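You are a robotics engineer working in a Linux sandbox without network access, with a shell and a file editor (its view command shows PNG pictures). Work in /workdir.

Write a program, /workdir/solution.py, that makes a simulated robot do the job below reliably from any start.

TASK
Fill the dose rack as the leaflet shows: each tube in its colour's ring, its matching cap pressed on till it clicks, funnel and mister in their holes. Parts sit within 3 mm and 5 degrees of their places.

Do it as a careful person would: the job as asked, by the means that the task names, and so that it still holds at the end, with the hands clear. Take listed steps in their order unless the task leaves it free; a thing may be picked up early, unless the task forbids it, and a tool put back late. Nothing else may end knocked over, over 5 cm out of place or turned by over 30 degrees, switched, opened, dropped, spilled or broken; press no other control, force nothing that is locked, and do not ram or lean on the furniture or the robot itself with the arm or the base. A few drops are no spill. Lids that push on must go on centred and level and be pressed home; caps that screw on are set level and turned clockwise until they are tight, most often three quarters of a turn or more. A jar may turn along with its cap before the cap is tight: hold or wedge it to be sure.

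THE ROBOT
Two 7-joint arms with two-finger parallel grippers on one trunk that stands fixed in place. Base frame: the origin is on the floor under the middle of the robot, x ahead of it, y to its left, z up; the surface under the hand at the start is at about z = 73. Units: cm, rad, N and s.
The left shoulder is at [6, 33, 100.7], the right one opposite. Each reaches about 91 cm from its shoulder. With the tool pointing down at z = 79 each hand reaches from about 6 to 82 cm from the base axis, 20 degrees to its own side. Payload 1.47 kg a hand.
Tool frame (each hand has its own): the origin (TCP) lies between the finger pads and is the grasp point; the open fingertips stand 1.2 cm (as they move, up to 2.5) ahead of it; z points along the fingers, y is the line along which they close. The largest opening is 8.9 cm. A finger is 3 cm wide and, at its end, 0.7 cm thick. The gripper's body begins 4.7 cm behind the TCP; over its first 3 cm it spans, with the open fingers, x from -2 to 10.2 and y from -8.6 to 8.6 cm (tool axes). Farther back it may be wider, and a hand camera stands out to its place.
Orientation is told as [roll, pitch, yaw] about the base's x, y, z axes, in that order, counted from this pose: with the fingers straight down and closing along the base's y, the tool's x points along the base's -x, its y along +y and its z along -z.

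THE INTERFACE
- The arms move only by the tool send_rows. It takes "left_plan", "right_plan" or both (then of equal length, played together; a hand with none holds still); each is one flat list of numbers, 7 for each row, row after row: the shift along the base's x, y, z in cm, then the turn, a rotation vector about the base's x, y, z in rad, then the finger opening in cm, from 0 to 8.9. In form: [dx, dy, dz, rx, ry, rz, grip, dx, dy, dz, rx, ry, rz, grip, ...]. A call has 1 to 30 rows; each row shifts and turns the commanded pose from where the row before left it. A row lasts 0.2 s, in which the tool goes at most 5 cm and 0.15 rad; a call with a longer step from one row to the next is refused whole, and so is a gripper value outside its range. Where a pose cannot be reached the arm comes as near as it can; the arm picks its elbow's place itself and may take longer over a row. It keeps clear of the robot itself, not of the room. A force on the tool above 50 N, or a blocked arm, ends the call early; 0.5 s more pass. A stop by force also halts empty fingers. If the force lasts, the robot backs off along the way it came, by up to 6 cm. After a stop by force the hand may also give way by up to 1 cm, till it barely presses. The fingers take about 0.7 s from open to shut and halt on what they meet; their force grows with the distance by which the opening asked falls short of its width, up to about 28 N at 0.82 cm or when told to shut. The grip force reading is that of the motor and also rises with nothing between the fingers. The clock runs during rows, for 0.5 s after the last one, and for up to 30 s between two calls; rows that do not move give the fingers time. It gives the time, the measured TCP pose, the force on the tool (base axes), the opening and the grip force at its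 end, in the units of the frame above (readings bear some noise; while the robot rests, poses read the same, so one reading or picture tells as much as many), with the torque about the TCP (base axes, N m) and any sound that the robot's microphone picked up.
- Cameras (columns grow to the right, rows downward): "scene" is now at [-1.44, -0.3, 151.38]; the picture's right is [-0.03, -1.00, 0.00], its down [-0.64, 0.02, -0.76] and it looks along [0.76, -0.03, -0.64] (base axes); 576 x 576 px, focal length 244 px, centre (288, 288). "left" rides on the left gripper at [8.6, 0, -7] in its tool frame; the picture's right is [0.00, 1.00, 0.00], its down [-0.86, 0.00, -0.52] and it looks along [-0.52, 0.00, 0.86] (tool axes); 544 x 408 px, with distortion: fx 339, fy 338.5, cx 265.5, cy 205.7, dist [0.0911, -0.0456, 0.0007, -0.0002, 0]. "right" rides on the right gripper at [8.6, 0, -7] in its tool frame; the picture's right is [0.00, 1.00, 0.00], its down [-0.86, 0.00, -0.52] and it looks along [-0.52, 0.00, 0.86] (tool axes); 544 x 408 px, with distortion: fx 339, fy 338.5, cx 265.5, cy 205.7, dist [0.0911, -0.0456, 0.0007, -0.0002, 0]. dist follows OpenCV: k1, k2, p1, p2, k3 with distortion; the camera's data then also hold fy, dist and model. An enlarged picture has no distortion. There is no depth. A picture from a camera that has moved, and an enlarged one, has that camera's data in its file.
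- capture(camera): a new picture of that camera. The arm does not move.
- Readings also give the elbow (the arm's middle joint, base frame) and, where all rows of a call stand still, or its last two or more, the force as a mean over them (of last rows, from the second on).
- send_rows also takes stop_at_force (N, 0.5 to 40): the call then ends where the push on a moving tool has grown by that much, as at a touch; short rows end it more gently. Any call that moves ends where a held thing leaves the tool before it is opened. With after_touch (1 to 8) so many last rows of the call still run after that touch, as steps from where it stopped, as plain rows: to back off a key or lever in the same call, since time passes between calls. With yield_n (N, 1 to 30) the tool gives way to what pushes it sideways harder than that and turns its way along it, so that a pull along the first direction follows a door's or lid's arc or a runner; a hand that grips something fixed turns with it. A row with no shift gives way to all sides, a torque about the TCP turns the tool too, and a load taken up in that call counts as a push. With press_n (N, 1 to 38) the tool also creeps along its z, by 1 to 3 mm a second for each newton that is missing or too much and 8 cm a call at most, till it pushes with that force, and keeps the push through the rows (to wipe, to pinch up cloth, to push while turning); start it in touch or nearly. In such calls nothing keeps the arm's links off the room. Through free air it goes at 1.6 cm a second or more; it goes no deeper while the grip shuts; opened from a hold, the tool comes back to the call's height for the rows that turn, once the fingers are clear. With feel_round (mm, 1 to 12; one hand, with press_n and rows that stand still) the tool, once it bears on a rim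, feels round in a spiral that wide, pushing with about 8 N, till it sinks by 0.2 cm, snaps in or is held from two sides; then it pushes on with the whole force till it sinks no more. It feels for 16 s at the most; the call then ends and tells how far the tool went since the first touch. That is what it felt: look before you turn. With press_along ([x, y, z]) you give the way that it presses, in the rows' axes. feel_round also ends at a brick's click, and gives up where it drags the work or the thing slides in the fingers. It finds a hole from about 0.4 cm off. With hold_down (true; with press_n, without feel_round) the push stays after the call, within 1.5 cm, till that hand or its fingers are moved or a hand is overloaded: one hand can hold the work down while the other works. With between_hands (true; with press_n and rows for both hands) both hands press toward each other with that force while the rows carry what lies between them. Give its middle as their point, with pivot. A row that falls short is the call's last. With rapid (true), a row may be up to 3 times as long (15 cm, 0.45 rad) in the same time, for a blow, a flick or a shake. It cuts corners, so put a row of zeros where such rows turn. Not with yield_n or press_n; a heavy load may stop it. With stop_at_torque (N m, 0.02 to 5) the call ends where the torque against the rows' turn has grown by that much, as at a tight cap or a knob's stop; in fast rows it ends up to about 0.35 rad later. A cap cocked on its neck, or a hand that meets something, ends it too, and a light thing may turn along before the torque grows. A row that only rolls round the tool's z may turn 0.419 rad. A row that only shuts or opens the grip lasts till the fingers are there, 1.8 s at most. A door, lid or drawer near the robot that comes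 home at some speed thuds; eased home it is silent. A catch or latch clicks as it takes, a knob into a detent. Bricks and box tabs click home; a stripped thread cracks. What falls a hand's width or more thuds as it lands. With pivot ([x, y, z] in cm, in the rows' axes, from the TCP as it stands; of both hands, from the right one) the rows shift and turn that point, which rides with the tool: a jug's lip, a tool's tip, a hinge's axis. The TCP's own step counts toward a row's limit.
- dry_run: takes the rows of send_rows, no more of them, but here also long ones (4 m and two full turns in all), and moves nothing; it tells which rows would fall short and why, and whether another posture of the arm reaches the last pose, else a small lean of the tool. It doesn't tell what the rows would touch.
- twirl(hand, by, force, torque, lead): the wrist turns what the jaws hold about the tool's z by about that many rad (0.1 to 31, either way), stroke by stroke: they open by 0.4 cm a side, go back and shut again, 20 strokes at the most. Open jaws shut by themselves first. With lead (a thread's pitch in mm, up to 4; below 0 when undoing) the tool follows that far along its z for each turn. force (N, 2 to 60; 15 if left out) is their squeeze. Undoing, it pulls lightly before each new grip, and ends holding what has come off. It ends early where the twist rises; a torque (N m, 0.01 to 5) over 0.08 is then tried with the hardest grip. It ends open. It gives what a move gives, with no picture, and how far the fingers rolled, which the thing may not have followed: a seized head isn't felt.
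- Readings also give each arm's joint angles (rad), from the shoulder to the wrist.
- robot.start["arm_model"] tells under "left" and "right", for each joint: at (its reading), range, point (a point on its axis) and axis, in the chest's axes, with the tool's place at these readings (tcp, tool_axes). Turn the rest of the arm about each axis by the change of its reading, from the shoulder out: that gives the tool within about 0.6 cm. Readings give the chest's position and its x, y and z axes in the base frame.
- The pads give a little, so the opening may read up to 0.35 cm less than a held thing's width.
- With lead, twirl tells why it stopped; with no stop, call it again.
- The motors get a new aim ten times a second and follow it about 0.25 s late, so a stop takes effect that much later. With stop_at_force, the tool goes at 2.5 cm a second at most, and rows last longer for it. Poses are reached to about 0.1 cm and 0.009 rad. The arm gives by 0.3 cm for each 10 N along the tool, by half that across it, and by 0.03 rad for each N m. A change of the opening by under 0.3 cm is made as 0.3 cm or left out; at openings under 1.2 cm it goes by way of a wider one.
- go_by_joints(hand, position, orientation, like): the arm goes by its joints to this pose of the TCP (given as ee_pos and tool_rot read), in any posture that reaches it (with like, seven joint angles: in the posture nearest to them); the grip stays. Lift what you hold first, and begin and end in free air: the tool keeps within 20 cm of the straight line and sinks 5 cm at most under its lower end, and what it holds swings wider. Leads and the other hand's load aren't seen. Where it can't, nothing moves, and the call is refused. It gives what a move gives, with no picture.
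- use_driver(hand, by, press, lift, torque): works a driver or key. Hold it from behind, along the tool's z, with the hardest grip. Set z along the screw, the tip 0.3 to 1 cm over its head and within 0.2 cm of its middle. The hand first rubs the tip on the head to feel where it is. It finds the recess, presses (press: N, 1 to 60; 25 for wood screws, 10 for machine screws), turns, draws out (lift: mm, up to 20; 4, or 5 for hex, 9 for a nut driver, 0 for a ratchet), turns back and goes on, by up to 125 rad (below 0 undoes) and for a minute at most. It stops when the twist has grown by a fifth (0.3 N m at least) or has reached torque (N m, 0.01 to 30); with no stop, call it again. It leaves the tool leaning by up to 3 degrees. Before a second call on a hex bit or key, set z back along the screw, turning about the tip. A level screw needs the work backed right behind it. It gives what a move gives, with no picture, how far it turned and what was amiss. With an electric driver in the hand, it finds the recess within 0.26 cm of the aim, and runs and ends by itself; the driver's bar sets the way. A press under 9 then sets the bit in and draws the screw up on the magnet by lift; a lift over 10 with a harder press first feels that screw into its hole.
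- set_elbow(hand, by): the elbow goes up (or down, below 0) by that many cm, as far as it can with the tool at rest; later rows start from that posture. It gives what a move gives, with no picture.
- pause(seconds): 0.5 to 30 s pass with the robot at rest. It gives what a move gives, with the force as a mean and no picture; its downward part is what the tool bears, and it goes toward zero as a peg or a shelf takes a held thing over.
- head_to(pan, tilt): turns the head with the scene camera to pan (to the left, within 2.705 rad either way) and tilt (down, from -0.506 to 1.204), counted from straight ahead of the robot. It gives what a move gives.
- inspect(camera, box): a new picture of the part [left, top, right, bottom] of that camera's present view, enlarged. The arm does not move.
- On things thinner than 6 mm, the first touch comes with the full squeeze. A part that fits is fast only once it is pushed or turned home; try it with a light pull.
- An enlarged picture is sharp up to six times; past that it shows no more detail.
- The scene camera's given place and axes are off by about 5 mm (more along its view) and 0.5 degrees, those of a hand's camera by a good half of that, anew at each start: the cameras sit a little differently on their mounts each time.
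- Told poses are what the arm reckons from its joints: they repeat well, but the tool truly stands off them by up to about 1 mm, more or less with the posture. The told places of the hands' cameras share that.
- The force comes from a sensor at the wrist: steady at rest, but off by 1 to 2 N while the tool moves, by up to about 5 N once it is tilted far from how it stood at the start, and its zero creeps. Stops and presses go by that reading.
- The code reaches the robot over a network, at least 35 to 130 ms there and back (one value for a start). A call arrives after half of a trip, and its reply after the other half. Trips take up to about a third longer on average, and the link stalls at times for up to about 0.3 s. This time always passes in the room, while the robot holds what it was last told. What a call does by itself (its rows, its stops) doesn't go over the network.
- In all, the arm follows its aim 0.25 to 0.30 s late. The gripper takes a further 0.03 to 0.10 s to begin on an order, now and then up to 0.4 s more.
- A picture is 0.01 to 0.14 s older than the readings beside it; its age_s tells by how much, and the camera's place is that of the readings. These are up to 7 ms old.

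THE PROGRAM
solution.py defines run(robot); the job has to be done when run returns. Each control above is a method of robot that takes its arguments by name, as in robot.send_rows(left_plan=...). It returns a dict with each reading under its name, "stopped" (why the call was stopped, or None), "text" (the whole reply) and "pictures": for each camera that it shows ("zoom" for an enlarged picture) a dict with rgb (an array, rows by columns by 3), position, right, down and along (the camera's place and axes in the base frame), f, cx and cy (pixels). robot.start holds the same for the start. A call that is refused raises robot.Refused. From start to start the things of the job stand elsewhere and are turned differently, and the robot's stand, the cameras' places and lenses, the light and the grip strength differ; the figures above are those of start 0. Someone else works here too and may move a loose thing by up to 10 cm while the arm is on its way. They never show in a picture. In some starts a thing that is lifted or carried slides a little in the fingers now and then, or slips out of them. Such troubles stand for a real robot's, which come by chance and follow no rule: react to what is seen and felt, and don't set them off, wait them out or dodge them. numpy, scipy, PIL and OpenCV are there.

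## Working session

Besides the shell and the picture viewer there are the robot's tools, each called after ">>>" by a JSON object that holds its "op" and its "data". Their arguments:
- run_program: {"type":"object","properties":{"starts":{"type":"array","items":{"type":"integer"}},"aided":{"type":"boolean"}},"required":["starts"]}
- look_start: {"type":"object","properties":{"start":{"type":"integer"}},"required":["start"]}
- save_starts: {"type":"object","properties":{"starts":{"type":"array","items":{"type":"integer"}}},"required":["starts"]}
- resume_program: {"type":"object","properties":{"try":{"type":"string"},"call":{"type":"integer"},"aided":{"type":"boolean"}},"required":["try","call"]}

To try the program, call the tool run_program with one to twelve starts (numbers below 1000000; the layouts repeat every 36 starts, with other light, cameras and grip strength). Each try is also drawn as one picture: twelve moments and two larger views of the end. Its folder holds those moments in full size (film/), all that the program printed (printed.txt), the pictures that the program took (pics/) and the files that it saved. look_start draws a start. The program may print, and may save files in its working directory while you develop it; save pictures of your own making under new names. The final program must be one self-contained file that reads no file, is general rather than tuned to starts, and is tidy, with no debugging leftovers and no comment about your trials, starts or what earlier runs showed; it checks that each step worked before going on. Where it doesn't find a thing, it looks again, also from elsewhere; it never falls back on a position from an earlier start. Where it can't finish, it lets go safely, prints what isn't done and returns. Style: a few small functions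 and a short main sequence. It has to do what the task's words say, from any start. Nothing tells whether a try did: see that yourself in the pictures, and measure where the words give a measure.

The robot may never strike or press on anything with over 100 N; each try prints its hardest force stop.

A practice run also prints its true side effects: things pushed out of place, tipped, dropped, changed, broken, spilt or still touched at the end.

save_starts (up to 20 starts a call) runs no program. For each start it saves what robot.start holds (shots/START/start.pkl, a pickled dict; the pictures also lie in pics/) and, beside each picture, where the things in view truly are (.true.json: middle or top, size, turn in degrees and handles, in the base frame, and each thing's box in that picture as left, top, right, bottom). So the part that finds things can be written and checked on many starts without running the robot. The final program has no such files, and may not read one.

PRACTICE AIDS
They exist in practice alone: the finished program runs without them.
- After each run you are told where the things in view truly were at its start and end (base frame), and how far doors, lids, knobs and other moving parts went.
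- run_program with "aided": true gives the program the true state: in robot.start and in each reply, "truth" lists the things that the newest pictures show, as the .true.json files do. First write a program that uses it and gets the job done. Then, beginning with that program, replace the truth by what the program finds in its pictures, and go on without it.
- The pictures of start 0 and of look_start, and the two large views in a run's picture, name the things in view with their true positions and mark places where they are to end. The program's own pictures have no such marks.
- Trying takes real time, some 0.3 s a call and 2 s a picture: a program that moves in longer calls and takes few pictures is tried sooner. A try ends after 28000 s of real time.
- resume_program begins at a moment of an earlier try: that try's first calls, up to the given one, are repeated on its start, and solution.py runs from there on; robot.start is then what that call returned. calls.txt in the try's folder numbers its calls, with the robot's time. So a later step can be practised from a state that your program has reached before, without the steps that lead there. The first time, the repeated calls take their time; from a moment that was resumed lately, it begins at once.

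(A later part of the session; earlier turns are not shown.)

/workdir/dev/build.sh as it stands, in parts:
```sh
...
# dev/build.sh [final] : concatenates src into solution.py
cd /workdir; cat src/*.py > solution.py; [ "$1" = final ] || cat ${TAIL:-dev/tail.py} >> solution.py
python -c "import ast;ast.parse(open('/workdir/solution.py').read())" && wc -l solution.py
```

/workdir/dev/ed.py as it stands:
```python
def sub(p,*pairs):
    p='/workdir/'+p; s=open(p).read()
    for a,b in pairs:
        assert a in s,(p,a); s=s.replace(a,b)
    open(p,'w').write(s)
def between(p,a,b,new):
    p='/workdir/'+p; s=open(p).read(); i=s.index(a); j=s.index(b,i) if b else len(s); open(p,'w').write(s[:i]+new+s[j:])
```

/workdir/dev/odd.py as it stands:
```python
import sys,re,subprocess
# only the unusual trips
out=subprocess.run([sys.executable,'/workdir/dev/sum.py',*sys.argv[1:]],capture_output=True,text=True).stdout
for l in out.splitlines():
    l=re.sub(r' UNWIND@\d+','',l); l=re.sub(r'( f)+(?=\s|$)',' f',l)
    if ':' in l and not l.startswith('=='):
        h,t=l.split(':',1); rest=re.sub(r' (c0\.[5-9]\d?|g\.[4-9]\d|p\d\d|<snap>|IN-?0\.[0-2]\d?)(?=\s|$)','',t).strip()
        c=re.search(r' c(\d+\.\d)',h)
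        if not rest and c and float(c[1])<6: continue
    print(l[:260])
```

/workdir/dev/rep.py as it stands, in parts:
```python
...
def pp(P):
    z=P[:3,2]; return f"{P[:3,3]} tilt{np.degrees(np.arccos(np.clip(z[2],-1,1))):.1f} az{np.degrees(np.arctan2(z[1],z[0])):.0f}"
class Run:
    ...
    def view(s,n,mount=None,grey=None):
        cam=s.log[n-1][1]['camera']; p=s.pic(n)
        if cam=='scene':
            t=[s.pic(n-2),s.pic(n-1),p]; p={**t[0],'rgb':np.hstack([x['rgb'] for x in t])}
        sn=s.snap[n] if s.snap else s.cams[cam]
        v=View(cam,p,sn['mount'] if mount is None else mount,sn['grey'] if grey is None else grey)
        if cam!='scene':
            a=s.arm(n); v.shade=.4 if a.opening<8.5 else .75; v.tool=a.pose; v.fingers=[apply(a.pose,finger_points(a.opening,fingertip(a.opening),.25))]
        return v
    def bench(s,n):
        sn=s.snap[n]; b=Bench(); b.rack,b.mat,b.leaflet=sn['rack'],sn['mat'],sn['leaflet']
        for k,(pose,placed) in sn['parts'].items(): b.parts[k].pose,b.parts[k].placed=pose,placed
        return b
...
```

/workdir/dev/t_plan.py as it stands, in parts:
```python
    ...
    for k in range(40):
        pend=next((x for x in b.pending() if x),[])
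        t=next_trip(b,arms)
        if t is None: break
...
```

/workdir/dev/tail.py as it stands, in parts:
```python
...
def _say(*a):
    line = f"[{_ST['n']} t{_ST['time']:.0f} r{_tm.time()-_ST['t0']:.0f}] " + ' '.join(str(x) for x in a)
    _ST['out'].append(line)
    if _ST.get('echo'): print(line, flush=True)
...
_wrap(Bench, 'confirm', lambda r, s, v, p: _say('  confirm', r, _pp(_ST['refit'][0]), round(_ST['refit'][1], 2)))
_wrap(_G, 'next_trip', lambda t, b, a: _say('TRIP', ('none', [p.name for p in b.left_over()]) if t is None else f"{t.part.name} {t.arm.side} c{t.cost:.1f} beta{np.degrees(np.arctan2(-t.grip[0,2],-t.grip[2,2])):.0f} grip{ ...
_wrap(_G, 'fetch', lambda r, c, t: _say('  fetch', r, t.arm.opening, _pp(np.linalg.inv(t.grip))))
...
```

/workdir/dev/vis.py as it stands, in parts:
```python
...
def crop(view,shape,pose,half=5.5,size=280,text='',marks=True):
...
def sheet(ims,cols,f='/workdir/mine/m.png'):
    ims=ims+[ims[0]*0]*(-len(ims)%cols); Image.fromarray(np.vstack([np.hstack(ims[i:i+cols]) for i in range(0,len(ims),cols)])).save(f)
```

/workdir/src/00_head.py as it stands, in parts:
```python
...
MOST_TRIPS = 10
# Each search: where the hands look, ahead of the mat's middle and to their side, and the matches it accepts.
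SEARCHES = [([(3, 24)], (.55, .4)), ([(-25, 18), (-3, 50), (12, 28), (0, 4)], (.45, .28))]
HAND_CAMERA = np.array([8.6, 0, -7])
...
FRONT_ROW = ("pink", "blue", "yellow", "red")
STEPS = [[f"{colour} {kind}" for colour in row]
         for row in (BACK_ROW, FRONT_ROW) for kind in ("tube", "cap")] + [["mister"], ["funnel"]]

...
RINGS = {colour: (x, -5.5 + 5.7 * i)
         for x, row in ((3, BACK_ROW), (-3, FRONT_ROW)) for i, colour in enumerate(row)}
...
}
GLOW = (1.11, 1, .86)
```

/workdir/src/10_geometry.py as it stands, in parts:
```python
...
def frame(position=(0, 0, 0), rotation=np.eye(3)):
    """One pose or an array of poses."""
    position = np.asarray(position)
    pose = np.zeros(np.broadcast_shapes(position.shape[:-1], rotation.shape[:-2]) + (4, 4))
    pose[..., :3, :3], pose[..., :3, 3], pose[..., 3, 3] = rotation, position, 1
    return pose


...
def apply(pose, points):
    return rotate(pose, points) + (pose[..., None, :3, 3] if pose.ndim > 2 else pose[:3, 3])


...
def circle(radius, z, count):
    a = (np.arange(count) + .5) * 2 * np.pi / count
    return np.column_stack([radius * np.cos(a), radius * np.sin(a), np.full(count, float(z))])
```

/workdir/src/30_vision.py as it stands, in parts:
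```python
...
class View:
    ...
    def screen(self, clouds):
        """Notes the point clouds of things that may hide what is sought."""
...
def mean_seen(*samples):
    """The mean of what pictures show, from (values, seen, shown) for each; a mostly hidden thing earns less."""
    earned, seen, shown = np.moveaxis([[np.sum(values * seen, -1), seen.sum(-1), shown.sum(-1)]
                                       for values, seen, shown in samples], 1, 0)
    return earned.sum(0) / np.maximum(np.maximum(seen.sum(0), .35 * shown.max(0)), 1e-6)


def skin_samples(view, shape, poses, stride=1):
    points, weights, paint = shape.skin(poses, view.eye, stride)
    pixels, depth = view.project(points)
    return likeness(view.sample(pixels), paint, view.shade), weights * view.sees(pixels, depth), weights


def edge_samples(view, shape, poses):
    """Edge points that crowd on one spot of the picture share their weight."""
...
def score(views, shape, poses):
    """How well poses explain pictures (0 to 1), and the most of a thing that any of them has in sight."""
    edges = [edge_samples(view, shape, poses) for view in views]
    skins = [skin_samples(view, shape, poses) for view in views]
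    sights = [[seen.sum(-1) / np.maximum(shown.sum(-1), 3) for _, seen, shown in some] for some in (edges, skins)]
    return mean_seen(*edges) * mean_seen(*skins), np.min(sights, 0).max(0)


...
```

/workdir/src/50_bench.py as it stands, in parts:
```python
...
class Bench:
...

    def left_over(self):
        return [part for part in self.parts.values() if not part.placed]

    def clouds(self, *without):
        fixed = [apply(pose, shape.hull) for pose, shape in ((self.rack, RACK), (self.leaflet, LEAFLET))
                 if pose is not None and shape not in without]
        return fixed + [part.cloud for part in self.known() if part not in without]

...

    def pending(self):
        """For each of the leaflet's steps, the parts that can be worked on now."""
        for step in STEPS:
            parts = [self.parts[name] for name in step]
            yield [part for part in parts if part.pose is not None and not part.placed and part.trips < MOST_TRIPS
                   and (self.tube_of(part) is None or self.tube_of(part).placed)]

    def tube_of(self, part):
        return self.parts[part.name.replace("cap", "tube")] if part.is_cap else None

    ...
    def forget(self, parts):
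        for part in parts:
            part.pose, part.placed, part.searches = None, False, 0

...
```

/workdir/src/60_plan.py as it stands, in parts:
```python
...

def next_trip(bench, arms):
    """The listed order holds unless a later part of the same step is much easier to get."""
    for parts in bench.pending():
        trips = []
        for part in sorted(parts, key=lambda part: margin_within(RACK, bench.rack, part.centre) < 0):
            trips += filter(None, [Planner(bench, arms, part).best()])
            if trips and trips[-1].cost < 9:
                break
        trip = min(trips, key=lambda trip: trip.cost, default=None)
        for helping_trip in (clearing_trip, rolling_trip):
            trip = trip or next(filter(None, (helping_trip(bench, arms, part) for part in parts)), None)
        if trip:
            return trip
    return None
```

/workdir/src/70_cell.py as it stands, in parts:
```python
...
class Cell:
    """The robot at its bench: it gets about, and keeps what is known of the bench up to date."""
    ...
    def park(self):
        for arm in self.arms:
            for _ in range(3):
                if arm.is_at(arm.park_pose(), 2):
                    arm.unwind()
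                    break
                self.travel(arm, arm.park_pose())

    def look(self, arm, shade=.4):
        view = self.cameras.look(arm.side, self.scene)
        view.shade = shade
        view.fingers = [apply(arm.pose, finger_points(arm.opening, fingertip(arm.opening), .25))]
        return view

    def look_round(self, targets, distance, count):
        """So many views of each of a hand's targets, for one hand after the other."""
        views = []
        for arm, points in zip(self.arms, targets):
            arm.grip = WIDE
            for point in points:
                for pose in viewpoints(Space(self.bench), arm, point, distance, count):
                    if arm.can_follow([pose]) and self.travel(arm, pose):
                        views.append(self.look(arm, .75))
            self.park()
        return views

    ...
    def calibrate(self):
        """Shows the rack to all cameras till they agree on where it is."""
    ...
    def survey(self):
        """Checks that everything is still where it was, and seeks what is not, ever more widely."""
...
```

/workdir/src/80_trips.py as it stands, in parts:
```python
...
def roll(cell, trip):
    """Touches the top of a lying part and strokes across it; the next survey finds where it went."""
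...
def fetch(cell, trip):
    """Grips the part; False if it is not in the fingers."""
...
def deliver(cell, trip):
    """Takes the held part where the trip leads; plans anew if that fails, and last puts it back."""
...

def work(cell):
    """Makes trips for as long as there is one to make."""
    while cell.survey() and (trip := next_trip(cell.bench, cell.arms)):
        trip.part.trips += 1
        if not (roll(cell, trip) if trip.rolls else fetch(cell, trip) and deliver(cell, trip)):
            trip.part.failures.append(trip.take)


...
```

```bash
cd /workdir && cp solution.py mine/ok_014.py; python dev/odd.py 014; cat dev/sum.py; grep -n -A12 "TRIP blue tube" runs/014_start25/log.txt | cut -c1-220 | head -50
```

```text
== 014_start20
 cal [56.51  2.61 77.57] tilt0.1 az-129 misfit 0.87  f(white tube 0.47) f f(purple tube 0.38) f f(white tube 0.47) f(purple tube 0.38) f(purple tube 0.39) f(purple tube 0.39)
173 t340 purple cap right c3.3 beta10 [44.2 26.4 73.6] tilt26.7 az177: c0.85 g.71/SLID0.79 STRAYED@180 g.79 g.80 p16 p27 <snap> IN-0.05
233 t451 blue tube right c7.9 beta105 [ 77.9 -22.1 74.8 ] tilt89.9 az0 stop [32.9 3.6 74.7] tilt90.0 az-60: c0.76 g.76 setdown
286 t561 red tube right c10.5 beta105 [ 78.2 -15.3 74.8] tilt89.8 az1 stop [32.9 3.6 74.7] tilt90.0 az-60: c0.79 g.89 setdown
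400 t778 mister left c0.3 beta-107 [77. 34.1 74.0] tilt90.0 az0 stop [77. 35.6 74.0] tilt90.0 az0: c0.71 p6 f
420 t819 mister left c10.9 beta105 [77. 36.1 74.0] tilt90.0 az1 stop [33.1 -3.2 74.0] tilt90.0 az60: c0.71 g.72 setdown
436 t857 mister left c7.4 beta-50 [33.1 -3.2 74.0] tilt90.0 az60 stop [35. 0. 73.]: c0.83 g.57 setdown
471 t937 funnel right c0.7 beta-0 [ 64.4 -38.6 73.9]: c0.89 g.90 g.91 feel IN-0.17
489 t974 ('none', []):
end 489 974 1359
== 014_start21
 cal [ 49.99 -14.07  77.06] tilt2.1 az-178 misfit 0.43  f
76 t161 purple tube right c8.3 beta105 [ 79.3 -40.3 74.7] tilt89.9 az-2 stop [28.3 32.1 74.7] tilt90.0 az-30: c0.79 g.82 setdown
226 t447 blue tube right c0.9 beta-0 [ 71.9 -26.4 74.0]: c0.84 STOP@232(the held thing left the tool; the commanded pose is now the ) TRAVELFAIL@232 setdown f
246 t480 blue tube right c7.1 beta-90 [ 70.8 -27.9 75.8] tilt90.0 az-121 stop [32.9 33.6 74.7] tilt90.0 az-60: c0.86 g.69 setdown
389 t746 mister left c7.2 beta-50 [67.1 29.8 74.0] tilt90.0 az93 stop [38. 7.5 73. ]: c0.8 g.66 setdown
441 t857 ('none', []):
end 441 857 1332
== 014_start25
 cal [56.44  2.5  77.55] tilt0.2 az29 misfit 0.7  f f(purple tube 0.47) f f(purple tube 0.47)
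239 t455 blue tube right c2.1 beta-107 [ 77.6 -13.7 74.7] tilt90.0 az5 stop [ 77.8 -15.2 74.7] tilt90.0 az5: c0.75 p6 f
261 t505 blue tube right c0.6 beta-113 [ 77.9 -15.1 74.7] tilt90.0 az5 stop [ 78.0 -16.6 74.7] tilt90.0 az5: c0.79 p6 f
282 t552 blue tube right c10.7 beta105 [ 78.0 -16.5 74.7] tilt90.0 az5 stop [32.9 3.6 74.7] tilt90.0 az-60: c0.7 g.82 setdown
298 t589 blue tube right c6.5 beta-40 [32.9 3.5 74.7] tilt90.0 az-60: c0.66 g.70 g.49 IN0.01
395 t778 mister left c0.9 beta-0 [65.5 34.8 73.9]: c0.62 g.35 g.42 IN0.11
429 t845 ('none', []):
end 429 845 1198
== 014_start33
 cal [ 45.73 -10.45  77.1 ] tilt5.3 az176 misfit 0.54  f
74 t153 purple tube right c8.0 beta105 [ 78.1 -21.2 74.7] tilt90.0 az-0 stop [28.3 18.6 74.7] tilt90.0 az-30: c0.81 g.85 setdown
145 t296 orange cap right c2.7 beta-0 [47.1 20.4 74.0]: c0.83 g.37 g.36 p16 p27 <snap> IN-0.08
327 t625 mister left c1.0 beta-0 [69. 41.3 73.0]: c0.72 g.38 g.39 IN-0.04
361 t698 ('none', ['red cap']): f
390 t749 ('none', []):
end 390 749 1123
import sys,re,glob
# one line per trip
for d in sys.argv[1:]:
  for f in sorted(glob.glob(f'/workdir/runs/{d}*/log.txt')):
    print('==',f.split('/')[-2]); line=''
    for l in open(f):
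        m=re.match(r'\[(\d+) t(\d+) r(\d+)\] +(.*)',l)
        if not m: continue
        n,t,r,x=m.groups()
        if x.startswith('TRIP'):
            print(line); x=re.sub(r' grip\[.*?\]','',x[5:]); x=re.sub(r' +',' ',x).replace(' stop None','').replace('from ',''); x=re.sub(r'(\.\d)\d',r'\1',x); x=re.sub(r' tilt0\.\d az-?\d+','',x); line=f'{n} t{t} {x}:'
        elif x.startswith('calibrated'): line+=' cal'+x[10:x.index('{')]
        elif x.startswith('confirm'): line+=' c'+x.split()[-1]+('' if 'True' in x else '!')
        elif x.startswith('fetch False'): line+=' FETCH-FAIL'
        elif x.startswith('grip'):
            s=[float(v) for v in re.findall(r'(\d\.\d\d) \|',x)]; line+=f' g{s[0]:.2f}'[0:2]+f'{s[0]:.2f}'[1:]+(f'/SLID{s[1]:.2f}' if s[1]>s[0]+.05 else '')
        elif x.startswith('seat None'): line+=' NOSEAT'
        elif x.startswith('INSERT'): line+=(' IN' if 'True' in x else ' INSERT-FAIL')+x.split()[3]
        elif x.startswith(('STRAYED','TOUCHED','TRAVELFAIL','UNWIND')): line+=' '+x.split()[0]+'@'+n
        elif x.startswith('find '): line+=' f' if float(x.split()[-1])>.55 else ' f('+' '.join(x.split()[1:3])+' '+x.split()[-1]+')'
        elif x.startswith('LEAFLET-MOVED'): line+=' '+x[:36]
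        elif x.startswith('GONE'): line+=' '+x
        elif x.startswith('set down'): line+=' setdown'
        elif x.startswith('REFUSED'): line+=' '+x[:100]
        elif x.startswith('dry') and 'every row' not in x: line+=' dry!'
        elif x.startswith('send'):
            if 'feel_round' in x: line+=' feel'
            elif 'press_n' in x: line+=' p'+re.search(r"press_n': (\d+)",x).group(1)
            for h in re.findall(r"heard: ([^']*)",x): line+=f' <{h}>'
            for h in re.findall(r"stopped in row \d+ \(\w+ hand\): ([^'\"]{0,60})",x):
                if 'it sank' not in h: line+=f' STOP@{n}({h})'
    print(line); print('end',n,t,r)
202:[239 t455 r660] TRIP blue tube right c2.1 beta-107 grip[-4.99 -0.   -0.24] from [ 77.68 -13.78  74.76] tilt90.0 az5 stop [ 77.81 -15.28  74.76] tilt90.0 az5
203-[242 t471 r670]   confirm True [ 77.77 -13.8   74.78] tilt90.0 az5 0.75
204-[244 t476 r676]    send r {'stop_at_force': 5}  [77.46, -13.82, 79.82] F [-0.5, -0.2, -0.5] o 0.0 []
205-[245 t478 r678]    send r {'stop_at_force': 3} STOP [77.5, -13.8, 78.87] F [-0.3, -0.3, 0.1] o 0.0 []
206-[246 t482 r683]    send r {'press_n': 6}  [77.86, -16.67, 78.83] F [-1.5, 0.0, 5.7] o 0.0 []
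207-[247 t483 r686]   ROLL True
208-[251 t489 r693]   rack s [56.47  2.49 77.52] tilt0.3 az14 0.88
209-[259 t505 r711]   find blue tube 3 [ 77.91 -15.11  74.77] tilt90.0 az5 0.69
210:[261 t505 r721] TRIP blue tube right c0.6 beta-113 grip[-4.9  -0.    3.23] from [ 77.91 -15.11  74.77] tilt90.0 az5 stop [ 78.03 -16.6   74.77] tilt90.0 az5
211-[264 t520 r730]   confirm True [ 77.98 -15.22  74.79] tilt90.0 az5 0.79
212-[266 t525 r736]    send r {'stop_at_force': 5}  [81.2, -14.93, 79.57] F [-0.5, -0.3, -0.5] o 0.0 []
213-[267 t527 r738]    send r {'stop_at_force': 3} STOP [81.21, -14.91, 78.9] F [-0.4, -0.5, -0.1] o 0.0 []
214-[268 t530 r743]    send r {'press_n': 6}  [81.54, -17.74, 78.87] F [-3.2, -0.1, 6.3] o 0.0 []
215-[269 t532 r746]   ROLL True
216-[273 t537 r753]   rack s [56.47  2.49 77.52] tilt0.3 az15 0.88
217-[281 t552 r766]   find blue tube 3 [ 78.06 -16.52  74.77] tilt90.0 az5 0.73
218:[282 t552 r772] TRIP blue tube right c10.7 beta105 grip[1.58 0.   0.63] from [ 78.06 -16.52  74.77] tilt90.0 az5 stop [32.9   3.64 74.78] tilt90.0 az-60
219-[284 t561 r775]   confirm True [ 78.12 -16.66  74.81] tilt90.0 az5 0.7
220-[286 t567 r781]    send r {'stop_at_force': 5}  [78.78, -16.65, 76.41] F [-0.5, -0.2, -0.5] o 4.88 []
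221-[287 t568 r783]   fetch True 3.56 [-1.04  0.    1.37] tilt75.2 az-0
222-[289 t574 r793]   grip True [-0.92  0.04  1.41] tilt75.2 az-0 0.82 | [-0.94  0.06  1.59] tilt76.9 az-1 0.83 |
223-[291 t582 r806]    send r {'stop_at_force': 3}  [33.21, 3.15, 77.1] F [-0.1, 0.3, -1.1] o 3.52 []
224-[292 t583 r808]    send r {'stop_at_force': 3} STOP [33.21, 3.12, 76.42] F [0.1, 0.6, 0.0] o 3.52 []
225-[293 t584 r809]   set down [32.91  3.55 74.78] tilt90.0 az-60
226-[297 t589 r816]   rack s [56.47  2.5  77.53] tilt0.3 az16 0.89
227:[298 t589 r825] TRIP blue tube right c6.5 beta-40 grip[-1.76  0.    8.66] from [32.91  3.55 74.78] tilt90.0 az-60 stop None
228-[301 t604 r833]   confirm True [32.91  3.64 74.81] tilt90.0 az-60 0.66
229-[303 t611 r838]    send r {'stop_at_force': 5}  [37.46, -3.76, 76.57] F [1.4, 0.8, 1.5] o 4.97 []
230-[304 t612 r840]   fetch True 3.6 [4.23 0.02 7.8 ] tilt140.2 az-180
231-[307 t622 r858]   grip True [4.25 0.09 7.71] tilt139.9 az-179 0.70 | [3.94 0.09 7.72] tilt144.8 az-179 0.70 |
232-[307 t622 r858]   rack r [56.49  2.43 77.52] tilt0.0 az38 0.87
233-[307 t622 r858]   seat [53.49  2.62 75.32] tilt0.0 az38 held [53.36  2.64 87.02] tilt0.6 az1
234-[309 t627 r868]    send r {'stop_at_force': 4}  [53.31, 0.93, 86.88] F [0.2, 0.0, -0.3] o 3.6 []
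235-[310 t627 r869]   grip True [4.19 0.12 7.76] tilt139.8 az-179 0.49 | [4.09 0.15 7.86] tilt140.0 az-179 0.52 |
236-[310 t627 r869]   rack r [56.51  2.5  77.52] tilt0.1 az15 0.81
237-[310 t627 r869]   seat [53.5   2.69 75.32] tilt0.1 az15 held [53.52  2.7  78.24] tilt0.2 az47
238-[311 t631 r876]    send r {'stop_at_force': 4} STOP [53.37, 0.97, 83.97] F [0.1, 0.0, 0.4] o 3.6 []
239-[311 t631 r876]   INSERT True gap 0.01 [53.6   2.77 75.34] tilt0.0 az-94
```

```bash
cd /workdir && grep -n "red cap\|GONE" runs/014_start33/log.txt | cut -c1-200; grep "find " runs/014_start33/log.txt | cut -c1-120 | head -24; grep -h "find purple tube\|find white tube" runs/014_start2[05]/log.txt | cut -c1-120
```

```text
34:[39 t65 r103]   find red cap 3 [41.29  1.13 80.2 ] tilt146.3 az-10 0.64
298:[361 t698 r1052] TRIP ('none', ['red cap'])
300:[372 t713 r1070]   find red cap 3 [41.2  30.47 73.02] tilt0.0 az40 0.59
301:[373 t713 r1072] TRIP red cap right c3.5 beta10 grip[0.38 0.   3.15] from [41.2  30.47 73.02] tilt0.0 az40 stop None
[39 t65 r68]   find white tube 3 [61.38 28.32 74.06] tilt0.1 az34 0.65
[39 t65 r71]   find white cap 3 [ 50.22 -29.66  73.98] tilt0.0 az10 0.76
[39 t65 r73]   find orange tube 3 [ 69.3 -16.8  74. ] tilt0.2 az139 0.82
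[39 t65 r75]   find orange cap 3 [47.15 20.44 74.06] tilt0.0 az30 0.75
[39 t65 r77]   find purple tube 3 [ 78.12 -21.21  74.73] tilt90.0 az-0 0.77
[39 t65 r81]   find purple cap 3 [54.4  35.64 74.03] tilt0.0 az52 0.59
[39 t65 r83]   find green tube 3 [70.37 34.6  74.07] tilt0.1 az64 0.72
[39 t65 r86]   find green cap 3 [ 56.75 -23.97  73.94] tilt0.0 az-4 0.68
[39 t65 r87]   find pink tube 3 [70.99  3.9  74.07] tilt0.3 az-58 0.82
[39 t65 r90]   find pink cap 3 [ 41.51 -30.56  72.99] tilt0.0 az-43 0.91
[39 t65 r91]   find blue tube 3 [ 72.57 -29.62  73.96] tilt0.0 az41 0.57
[39 t65 r94]   find blue cap 3 [55.45 21.02 74.04] tilt0.0 az11 0.75
[39 t65 r96]   find yellow tube 3 [67.58 16.21 74.03] tilt0.1 az4 0.75
[39 t65 r99]   find yellow cap 3 [ 53.12 -36.86  73.96] tilt0.0 az-38 0.8
[39 t65 r100]   find red tube 3 [ 66.54 -27.19  74.  ] tilt0.1 az122 0.78
[39 t65 r103]   find red cap 3 [41.29  1.13 80.2 ] tilt146.3 az-10 0.64
[39 t65 r106]   find mister 3 [69.   41.38 73.01] tilt0.1 az-143 0.83
[39 t65 r117]   find funnel 3 [ 72.05 -42.05  73.91] tilt0.0 az-21 0.76
[372 t713 r1070]   find red cap 3 [41.2  30.47 73.02] tilt0.0 az40 0.59
[40 t69 r69]   find white tube 3 [70.2  37.4  74.02] tilt0.2 az-8 0.47
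[40 t69 r80]   find purple tube 3 [ 70.24 -13.15  74.05] tilt0.1 az11 0.38
[40 t69 r122]   find white tube 3 [70.2  37.4  74.02] tilt0.2 az-8 0.47
[40 t69 r123]   find purple tube 3 [ 70.24 -13.15  74.05] tilt0.1 az11 0.38
[67 t140 r184]   find purple tube 9 [ 70.26 -13.17  74.04] tilt0.2 az-76 0.39
[67 t140 r187]   find purple tube 9 [ 70.26 -13.17  74.04] tilt0.2 az-76 0.39
[40 t71 r73]   find white tube 3 [67.45 29.07 73.99] tilt0.1 az-47 0.6
[40 t71 r81]   find purple tube 3 [ 57.58 -26.4   74.06] tilt0.2 az-29 0.47
[40 t71 r120]   find purple tube 3 [ 57.58 -26.4   74.06] tilt0.2 az-29 0.47
```

View /workdir/runs/014_start33/film.png

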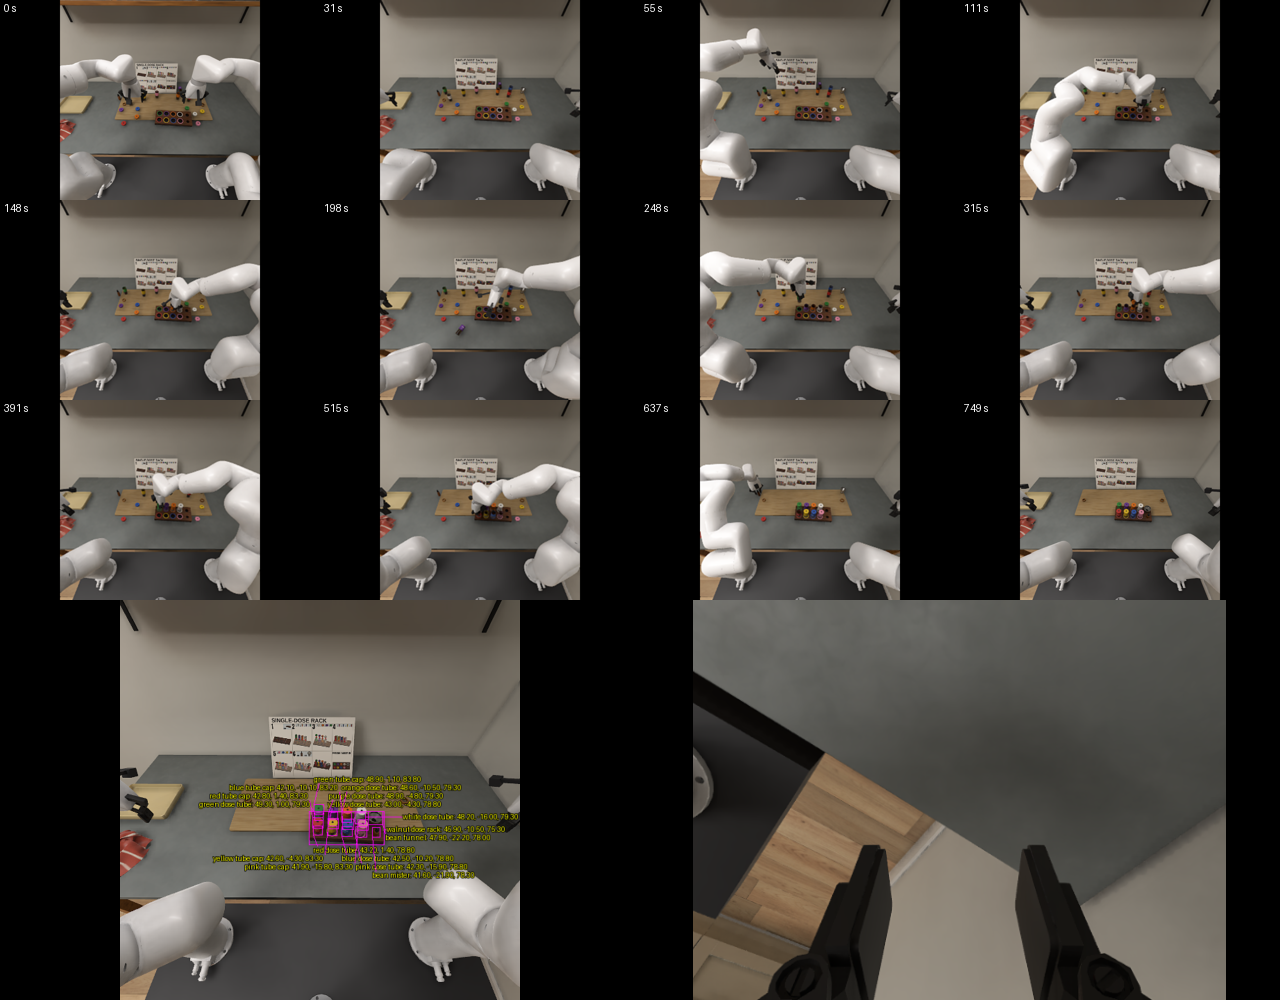

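```bash
cd /workdir && cat > /tmp/a.py <<'E'
exec(open('/workdir/dev/rep.py').read())
ims=[]
def first_views(R,upto):
    ns=sorted(k for k in R.snap if k<=upto); s=max(k for k in ns if R.snap[k]['camera']=='scene'); return [k for k in ns if k>=s]
for nm,upto,name,extra in(('014_start33',39,'red cap',frame([41.2,30.47,73.02])),('014_start20',40,'purple tube',None),('014_start20',40,'white tube',None),('014_start25',40,'purple tube',None)):
    R=Run(nm); ns=first_views(R,upto); vs=[R.view(n) for n in ns]; m=min(k for k in R.snap if k>75); b=R.bench(m); p=b.parts[name]
    for v in vs: v.screen(b.clouds(p)+v.fingers)
    for P in [p.pose]+([extra] if extra is not None else []):
        print(nm,name,pp(P),score(vs,p.shape,P[None]))
        for v in vs:
            e=edge_samples(v,p.shape,P[None]); s=skin_samples(v,p.shape,P[None]); print('    ',v.camera,'edge',mean_seen(e),e[1].sum().round(),e[2].sum().round(),'skin',mean_seen(s),s[1].sum().round(),s[2].sum().round())
            ims.append(crop(v,p.shape,P,half=6,size=200,text=name))
sheet(ims,6)
E
python /tmp/a.py
```

```text
014_start33 red cap [41.29  1.13 80.2 ] tilt146.3 az-10 (array([0.64]), array([1.]))
     scene edge [0.71] 56.0 56.0 skin [0.9] 31.0 31.0
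     left edge [0.] 0.0 38.0 skin [0.] 0.0 13.0
     right edge [0.] 0.0 35.0 skin [0.] 0.0 11.0
014_start33 red cap [41.2  30.47 73.02] tilt0.0 az0 (array([0.6]), array([1.]))
     scene edge [0.91] 50.0 50.0 skin [0.96] 28.0 28.0
     left edge [0.58] 52.0 52.0 skin [0.64] 26.0 26.0
     right edge [0.] 0.0 50.0 skin [0.] 0.0 20.0
014_start20 purple tube [ 70.26 -13.17  74.04] tilt0.2 az-76 (array([0.36]), array([1.]))
     scene edge [0.7] 70.0 70.0 skin [0.9] 27.0 27.0
     left edge [0.] 0.0 71.0 skin [0.] 0.0 20.0
     right edge [0.21] 44.0 55.0 skin [0.] 7.0 7.0
014_start20 white tube [59.51 -2.79 86.96] tilt0.3 az-161 (array([0.04]), array([1.]))
     scene edge [0.09] 68.0 68.0 skin [0.4] 27.0 27.0
     left edge [0.] 0.0 72.0 skin [0.] 0.0 25.0
     right edge [0.] 0.0 72.0 skin [0.] 0.0 34.0
014_start25 purple tube [ 57.58 -26.4   74.06] tilt0.2 az-29 (array([0.47]), array([1.]))
     scene edge [0.82] 67.0 67.0 skin [0.95] 24.0 24.0
     left edge [0.] 0.0 73.0 skin [0.] 0.0 33.0
     right edge [0.27] 55.0 55.0 skin [0.11] 4.0 4.0
```

View /workdir/mine/m.png

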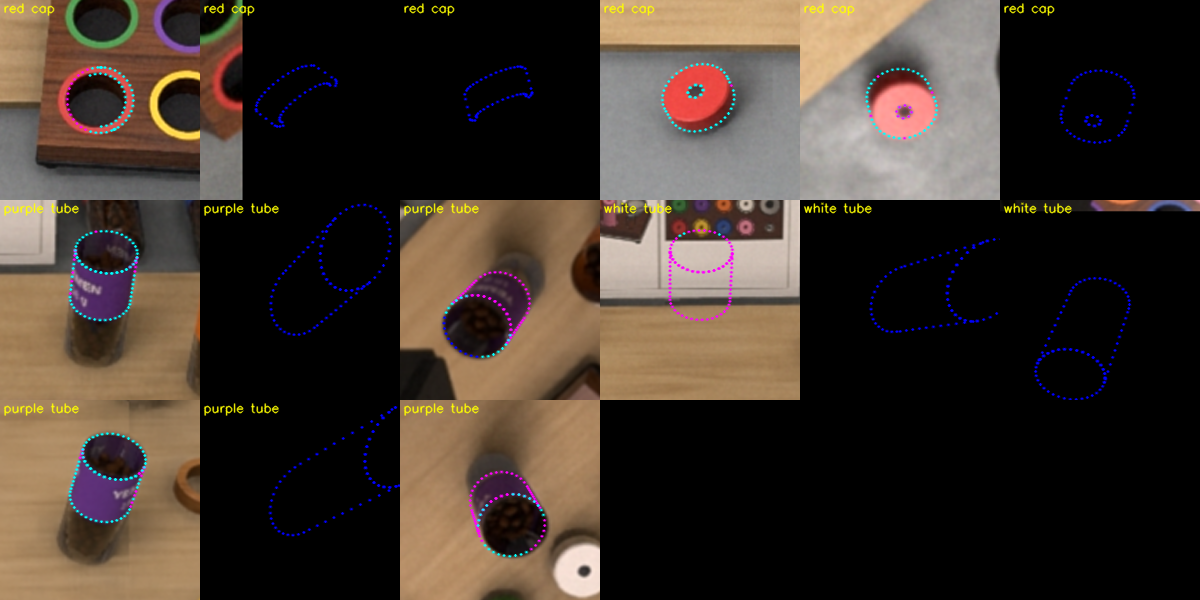

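```bash
cd /workdir && sed -i 's/round(float(gs),2),pp(Q))/round(float(gs),2),Q is not None and pp(Q))/' dev/t_ghost.py && timeout 3000 python dev/t_ghost.py "[.75,.49]" 014 013_start1 013_start5 011 012 2>&1 | cut -c1-150
```

```text
multiprocessing.pool.RemoteTraceback: 
"""
Traceback (most recent call last):
  File "/workdir/dev/t_ghost.py", line 6, in job
    nm,shade=a; R=Run(nm); ks=sorted(R.snap); s=[k for k in ks if R.snap[k]['camera']=='scene' and k<40][-1]
                  ~~~^^^^
  File "<string>", line 9, in __init__
FileNotFoundError: [Errno 2] No such file or directory: '/workdir/runs/012_start31/replies.pkl'
"""

The above exception was the direct cause of the following exception:

Traceback (most recent call last):
  File "/workdir/dev/t_ghost.py", line 23, in <module>
    with Pool(os.cpu_count()) as P: res=sum(P.map(job,[(r,shade) for r in runs]),[])
                                            ~~~~~^^^^^^^^^^^^^^^^^^^^^^^^^^^^^^^
FileNotFoundError: [Errno 2] No such file or directory: '/workdir/runs/012_start31/replies.pkl'
```

```bash
cd /workdir && timeout 3000 python dev/t_ghost.py "[.75,.49]" 014 013_start1 013_start5 011 2>&1 | cut -c1-150
```

```text
shade 0.75 true pct [0.38 0.51 0.62 0.74] ghost pct [0.2  0.37 0.52 0.57]
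   014_start20 white tube 0.47 0.0 0.3 [75.68 20.79 74.02] tilt0.1 az117
   014_start20 white cap 0.71 0.0 0.57 [ 32.23 -49.04  74.92] tilt90.0 az-175
   014_start20 orange cap 0.73 0.0 0.36 [ 61.64 -34.55  76.05] tilt180.0 az100
   014_start20 purple tube 0.38 0.0 0.23 [43.07 19.87 75.19] tilt97.6 az83
   014_start20 blue tube 0.72 0.0 0.34 [37.8  18.68 72.96] tilt7.9 az24
   014_start20 yellow tube 0.76 0.0 0.31 [ 35.76 -24.16  74.78] tilt90.0 az-29
   014_start20 funnel 0.71 0.0 0.34 [ 72.35 -13.06  74.8 ] tilt80.6 az-1
   014_start21 white cap 0.77 0.0 0.45 [ 31.9  -52.82  75.13] tilt100.9 az44
   014_start21 orange cap 0.83 0.0 0.31 [ 61.54 -49.66  76.06] tilt179.9 az109
   014_start21 purple tube 0.72 0.0 0.33 [38.83 19.35 76.15] tilt92.2 az24
   014_start21 red tube 0.82 0.0 0.51 [25.58 66.78 74.78] tilt90.0 az-10
   014_start21 red cap 0.84 0.0 0.52 [34.84 59.95 75.11] tilt99.1 az159
   014_start25 white tube 0.6 0.0 0.33 [75.35 20.81 74.01] tilt5.8 az-115
   014_start25 white cap 0.66 0.0 0.38 [47.98 45.41 76.25] tilt121.1 az-89
   014_start25 orange cap 0.73 0.0 0.32 [ 61.48 -34.74  76.09] tilt180.0 az99
   014_start25 purple tube 0.47 0.0 0.27 [40.11 19.97 75.81] tilt92.3 az37
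   014_start33 white tube 0.65 0.0 0.32 [79.61  2.73 73.  ] tilt0.1 az-111
   014_start33 white cap 0.76 0.0 0.31 [ 80.06 -17.95  74.8 ] tilt106.7 az82
   014_start33 orange tube 0.82 0.0 0.31 [45.75 19.84 73.08] tilt4.0 az-170
   014_start33 orange cap 0.75 0.0 0.42 [ 61.52 -39.65  76.02] tilt180.0 az79
   014_start33 pink tube 0.82 0.0 0.37 [ 39.41 -29.07  73.  ] tilt0.0 az128
   014_start33 red tube 0.78 0.0 0.39 [28.45 71.28 74.78] tilt90.0 az-7
   014_start33 red cap 0.61 0.0 0.5 [32.48 71.07 74.82] tilt82.5 az-18
   013_start1 white tube 0.54 0.1 0.32 [84.34 17.66 72.8 ] tilt5.9 az-133
   013_start1 white cap 0.84 0.0 0.54 [ 31.08 -52.41  74.92] tilt90.0 az162
   013_start1 orange cap 0.82 0.0 0.46 [ 66.35 -34.73  76.06] tilt179.9 az165
   013_start1 blue tube 0.74 0.0 0.37 [38.66 22.47 74.78] tilt90.0 az30
   013_start1 funnel 0.78 0.0 0.35 [ 76.81 -14.05  75.29] tilt72.9 az-0
   013_start5 white cap 0.74 0.0 0.49 [80.29 28.76 74.92] tilt90.0 az104
   013_start5 orange tube 0.84 0.0 0.34 [43.89 16.44 73.01] tilt3.1 az-156
   013_start5 orange cap 0.85 0.0 0.36 [ 61.53 -34.71  76.01] tilt180.0 az12
   011_start3 white cap 0.7 0.0 0.54 [ 30.75 -60.93  75.05] tilt98.9 az36
   011_start3 orange cap 0.79 0.0 0.36 [ 61.75 -39.92  75.66] tilt174.2 az87
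   011_start3 red tube 0.74 0.0 0.34 [40.52 69.43 74.78] tilt90.0 az173
   011_start3 red cap 0.72 0.0 0.51 [34.94 69.85 75.11] tilt98.3 az157
   011_start3 funnel 0.71 0.0 0.35 [58.73 33.77 74.6 ] tilt62.0 az89
   011_start6 white tube 0.57 0.0 0.32 [81.93 -1.01 72.74] tilt13.2 az-6
   011_start6 white cap 0.84 0.0 0.51 [31.46 57.58 74.96] tilt96.6 az-37
   011_start6 orange cap 0.83 0.0 0.31 [ 66.53 -34.61  76.07] tilt180.0 az115
   011_start6 purple tube 0.61 0.0 0.37 [38.18 25.95 74.78] tilt90.0 az34
   011_start6 green tube 0.69 0.0 0.32 [ 44.14 -18.46  76.08] tilt91.3 az-12
   011_start6 yellow tube 0.82 0.0 0.33 [ 45.56 -25.13  73.  ] tilt0.0 az9
shade 0.49 true pct [0.58 0.66 0.7  0.79] ghost pct [0.21 0.37 0.52 0.57]
   014_start20 white tube 0.75 0.1 0.34 [78.62 17.63 72.8 ] tilt4.7 az-136
   014_start20 white cap 0.84 0.0 0.57 [ 32.23 -49.04  74.92] tilt90.0 az-175
   014_start20 orange cap 0.66 0.0 0.36 [ 61.65 -34.56  76.05] tilt180.0 az107
   014_start20 blue tube 0.73 0.0 0.34 [37.8  18.68 72.96] tilt7.9 az24
   014_start20 yellow tube 0.84 0.0 0.31 [ 35.76 -24.16  74.78] tilt90.0 az-29
   014_start20 funnel 0.74 0.0 0.36 [ 72.34 -13.05  74.89] tilt80.6 az-1
   014_start21 white tube 0.88 0.0 0.34 [78.67  2.97 73.22] tilt6.4 az-169
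   014_start21 white cap 0.89 0.0 0.45 [ 31.9  -52.82  75.13] tilt100.9 az44
   014_start21 orange cap 0.81 0.0 0.34 [ 61.55 -49.66  76.06] tilt179.9 az114
   014_start21 purple tube 0.72 0.0 0.35 [39.98 17.97 75.85] tilt92.7 az38
   014_start21 red tube 0.82 0.0 0.51 [25.58 66.78 74.78] tilt90.0 az-10
   014_start21 red cap 0.85 0.0 0.52 [34.84 59.95 75.11] tilt99.1 az159
   014_start21 funnel 0.63 0.0 0.32 [58.39 24.12 75.27] tilt72.5 az92
   014_start25 white tube 0.81 0.0 0.32 [75.39 20.45 73.99] tilt0.0 az-153
   014_start25 white cap 0.8 0.0 0.32 [47.01 45.43 76.21] tilt119.8 az-90
   014_start33 white tube 0.82 0.0 0.39 [78.62 16.05 72.3 ] tilt5.6 az154
   014_start33 orange tube 0.82 0.0 0.31 [40.41 17.62 75.94] tilt92.8 az23
   014_start33 orange cap 0.71 0.0 0.45 [ 61.53 -39.65  76.01] tilt180.0 az80
   014_start33 pink tube 0.83 0.0 0.37 [ 39.41 -29.07  73.  ] tilt0.0 az128
   014_start33 red tube 0.8 0.0 0.39 [28.45 71.28 74.78] tilt90.0 az-7
   014_start33 red cap 0.8 0.0 0.5 [32.48 71.07 74.82] tilt82.5 az-18
   014_start33 funnel 0.78 0.0 0.31 [ 72.77 -17.68  75.27] tilt72.6 az-3
   013_start1 white tube 0.85 0.0 0.37 [82.8  17.47 72.72] tilt3.9 az-78
   013_start1 white cap 0.89 0.7 0.54 [ 31.08 -52.41  74.92] tilt90.0 az162
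   013_start1 orange cap 0.74 0.0 0.46 [ 66.36 -34.73  76.06] tilt179.9 az164
   013_start1 blue tube 0.78 0.0 0.37 [38.66 22.47 74.78] tilt90.0 az30
   013_start1 funnel 0.81 0.0 0.35 [74.82 38.97 75.27] tilt72.3 az90
   013_start5 white cap 0.87 0.0 0.47 [79.49 28.68 75.18] tilt85.2 az104
   013_start5 orange tube 0.83 0.0 0.34 [43.89 16.44 73.01] tilt3.1 az-156
   013_start5 orange cap 0.85 0.0 0.37 [ 61.53 -34.7   76.01] tilt180.0 az11
   013_start5 funnel 0.79 0.0 0.33 [ 72.38 -14.07  74.58] tilt80.5 az-2
   011_start3 white tube 0.84 0.0 0.37 [58.83 -8.73 77.07] tilt9.1 az-174
   011_start3 white cap 0.8 0.0 0.54 [ 30.75 -60.93  75.05] tilt98.9 az36
   011_start3 orange cap 0.79 0.0 0.36 [ 61.73 -39.88  75.73] tilt174.3 az58
   011_start3 red tube 0.67 0.2 0.34 [40.52 69.43 74.78] tilt90.0 az173
   011_start3 red cap 0.74 0.0 0.51 [34.94 69.85 75.11] tilt98.3 az157
   011_start3 funnel 0.73 0.0 0.37 [58.65 33.85 74.46] tilt62.3 az89
   011_start6 white tube 0.83 0.0 0.32 [81.92 -1.02 72.74] tilt13.3 az-6
   011_start6 white cap 0.86 0.0 0.51 [31.46 57.58 74.96] tilt96.6 az-37
   011_start6 orange cap 0.79 0.0 0.37 [ 66.49 -34.6   76.07] tilt180.0 az125
   011_start6 purple tube 0.74 0.0 0.37 [38.18 25.95 74.78] tilt90.0 az34
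   011_start6 green tube 0.7 0.0 0.32 [ 44.13 -18.5   76.07] tilt91.2 az-11
   011_start6 yellow tube 0.85 0.0 0.33 [ 45.56 -25.13  73.  ] tilt0.0 az9
```

```bash
cd /workdir && sed -i 's/r\[2\]<.5 or r\[3\]>.6 or r\[4\]>.3/r[2]<.64 or r[3]>.3 or r[4]>.52/' dev/t_ghost.py && timeout 3000 python dev/t_ghost.py "[.4]" 014 013_start1 013_start5 011 2>&1 | cut -c1-150
```

```text
shade 0.4 true pct [0.59 0.66 0.7  0.79] ghost pct [0.22 0.38 0.52 0.57]
   014_start20 white cap 0.84 0.0 0.57 [ 32.23 -49.04  74.92] tilt90.0 az-175
   014_start20 purple tube 0.62 0.1 0.26 [43.18 19.84 75.29] tilt98.1 az84
   014_start21 funnel 0.63 0.0 0.36 [71.95 24.16 75.27] tilt72.5 az91
   013_start1 white cap 0.89 0.7 0.54 [ 31.08 -52.41  74.92] tilt90.0 az162
   011_start3 white cap 0.8 0.0 0.54 [ 30.75 -60.93  75.05] tilt98.9 az36
   011_start3 pink cap 0.74 0.5 0.21 [47.07 36.4  73.8 ] tilt4.2 az-58
   011_start6 funnel 0.59 0.0 0.28 [87.98 -7.12 74.28] tilt72.5 az-106
```

```bash
cd /workdir && cat > /tmp/e.py <<'E'
exec(open('/workdir/dev/ed.py').read())
sub('src/00_head.py',("SEARCHES = [([(3, 24)], (.55, .4)), ([(-25, 18), (-3, 50), (12, 28), (0, 4)], (.45, .28))]","SEARCHES = [([(3, 24)], (.66, .58)), ([(-25, 18), (-3, 50), (12, 28), (0, 4)], (.5, .33))]"))
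sub('src/50_bench.py',
("""        ring = apply(self.rack, circle(2.1, 0, 40 * (part.paint in RINGS)) + part.slot[:3, 3] * [1, 1, 0])
        for view in views:
            view.screen([*self.clouds(part), *view.fingers, (ring + view.eye) / 2])
""","""        rings = [apply(self.rack, circle(2.1, 0, 40) + [*centre, 0])
                 for colour, centre in RINGS.items() if colour == part.paint]
        for view in views:
            view.screen(self.clouds(part) + view.fingers + [(ring + view.eye) / 2 for ring in rings])
"""),
("""    def left_over(self):
        return [part for part in self.parts.values() if not part.placed]
""","""    def left_over(self, stages):
        return [self.parts[name] for stage in stages for name in stage if not self.parts[name].placed]
"""),
('''    def pending(self):
        """For each of the leaflet's steps, the parts that can be worked on now."""
        for step in STEPS:
            parts = [self.parts[name] for name in step]
            yield [part for part in parts if part.pose is not None and not part.placed and part.trips < MOST_TRIPS
                   and (self.tube_of(part) is None or self.tube_of(part).placed)]
''','''    def pending(self, stage):
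        """The parts of one of the leaflet's stages that can be worked on now."""
        return [part for part in self.left_over([stage]) if part.pose is not None and part.trips < MOST_TRIPS
                and (self.tube_of(part) is None or self.tube_of(part).placed)]
'''))
sub('src/00_head.py',("""STEPS = [[f"{colour} {kind}" for colour in row]
         for row in""","""STAGES = [[f"{colour} {kind}" for colour in row]
          for row in"""))
sub('src/60_plan.py',('''def next_trip(bench, arms):
    """The listed order holds unless a later part of the same step is much easier to get."""
    for parts in bench.pending():
''','''def next_trip(bench, arms, stages):
    """The listed order holds unless a later part of the same stage is much easier to get."""
    for parts in map(bench.pending, stages):
'''))
sub('src/70_cell.py',("    def look(self, arm, shade=.4):","    def look(self, arm):"),("        view.shade = shade\n","        view.shade = HAND_SHADE\n"),("self.look(arm, .75)","self.look(arm)"))
sub('src/00_head.py',("GLOW = (1.11, 1, .86)\n","HAND_SHADE, GLOW = .4, (1.11, 1, .86)\n"))
between('src/80_trips.py','def work(',None,'''def work(cell, stages):
    """Makes trips till these stages are done. Parts for which there is no trip are sought afresh, once."""
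    bench = cell.bench
    for _ in range(2):
        while cell.survey() and (trip := next_trip(bench, cell.arms, stages)):
            trip.part.trips += 1
            if not (roll(cell, trip) if trip.rolls else fetch(cell, trip) and deliver(cell, trip)):
                trip.part.failures.append(trip.take)
        if not bench.left_over(stages):
            break
        bench.forget(bench.left_over(stages))


def run(robot):
    cell = Cell(robot)
    if cell.calibrate():
        for count in range(len(STAGES)):
            work(cell, STAGES[:count + 1])
    cell.park()
    names = [part.name for part in cell.bench.left_over(STAGES)]
    print("Not done: " + ", ".join(names) if names else "The rack is filled.")
''')
sub('dev/tail.py',("lambda t, b, a: _say('TRIP', ('none', [p.name for p in b.left_over()]) if t is None else","lambda t, b, a, st: (t or b.left_over(st) or len(st) == 6) and _say('TRIP', ('none', [p.name for p in b.left_over(st)]) if t is None else"))
sub('dev/rep.py',("v.shade=.4 if a.opening<8.5 else .75","v.shade=.4"))
sub('dev/t_plan.py',("b.pending()","map(b.pending,STAGES)"),("next_trip(b,arms)","next_trip(b,arms,STAGES)"))
E
python /tmp/e.py; grep -n "STEPS\|shade" src/* | cut -c1-170; dev/build.sh
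```

```text
src/30_vision.py:7:def likeness(rgb, paint, shade=1):
src/30_vision.py:11:    for light in [1, np.float32(GLOW)][:1 + (shade < .5)]:
src/30_vision.py:14:                          * ramp(hsv[..., 1], least_sat * min(shade + .25, 1), most_sat, .12)
src/30_vision.py:15:                          * ramp(hsv[..., 2], least * shade, most, .25 * shade))
src/30_vision.py:23:        self.camera, self.fingers, self.shade = camera, [], 1
src/30_vision.py:116:    painted = likeness(rgb, paint[:, None], view.shade)
src/30_vision.py:117:    quality = (here ** 2 / (here ** 2 + askew ** 2 + (.05 * view.shade) ** 2) * (here >= np.maximum(before, after))
src/30_vision.py:166:    return likeness(view.sample(pixels), paint, view.shade), weights * view.sees(pixels, depth), weights
src/70_cell.py:32:        view.shade = HAND_SHADE
1684 solution.py
```

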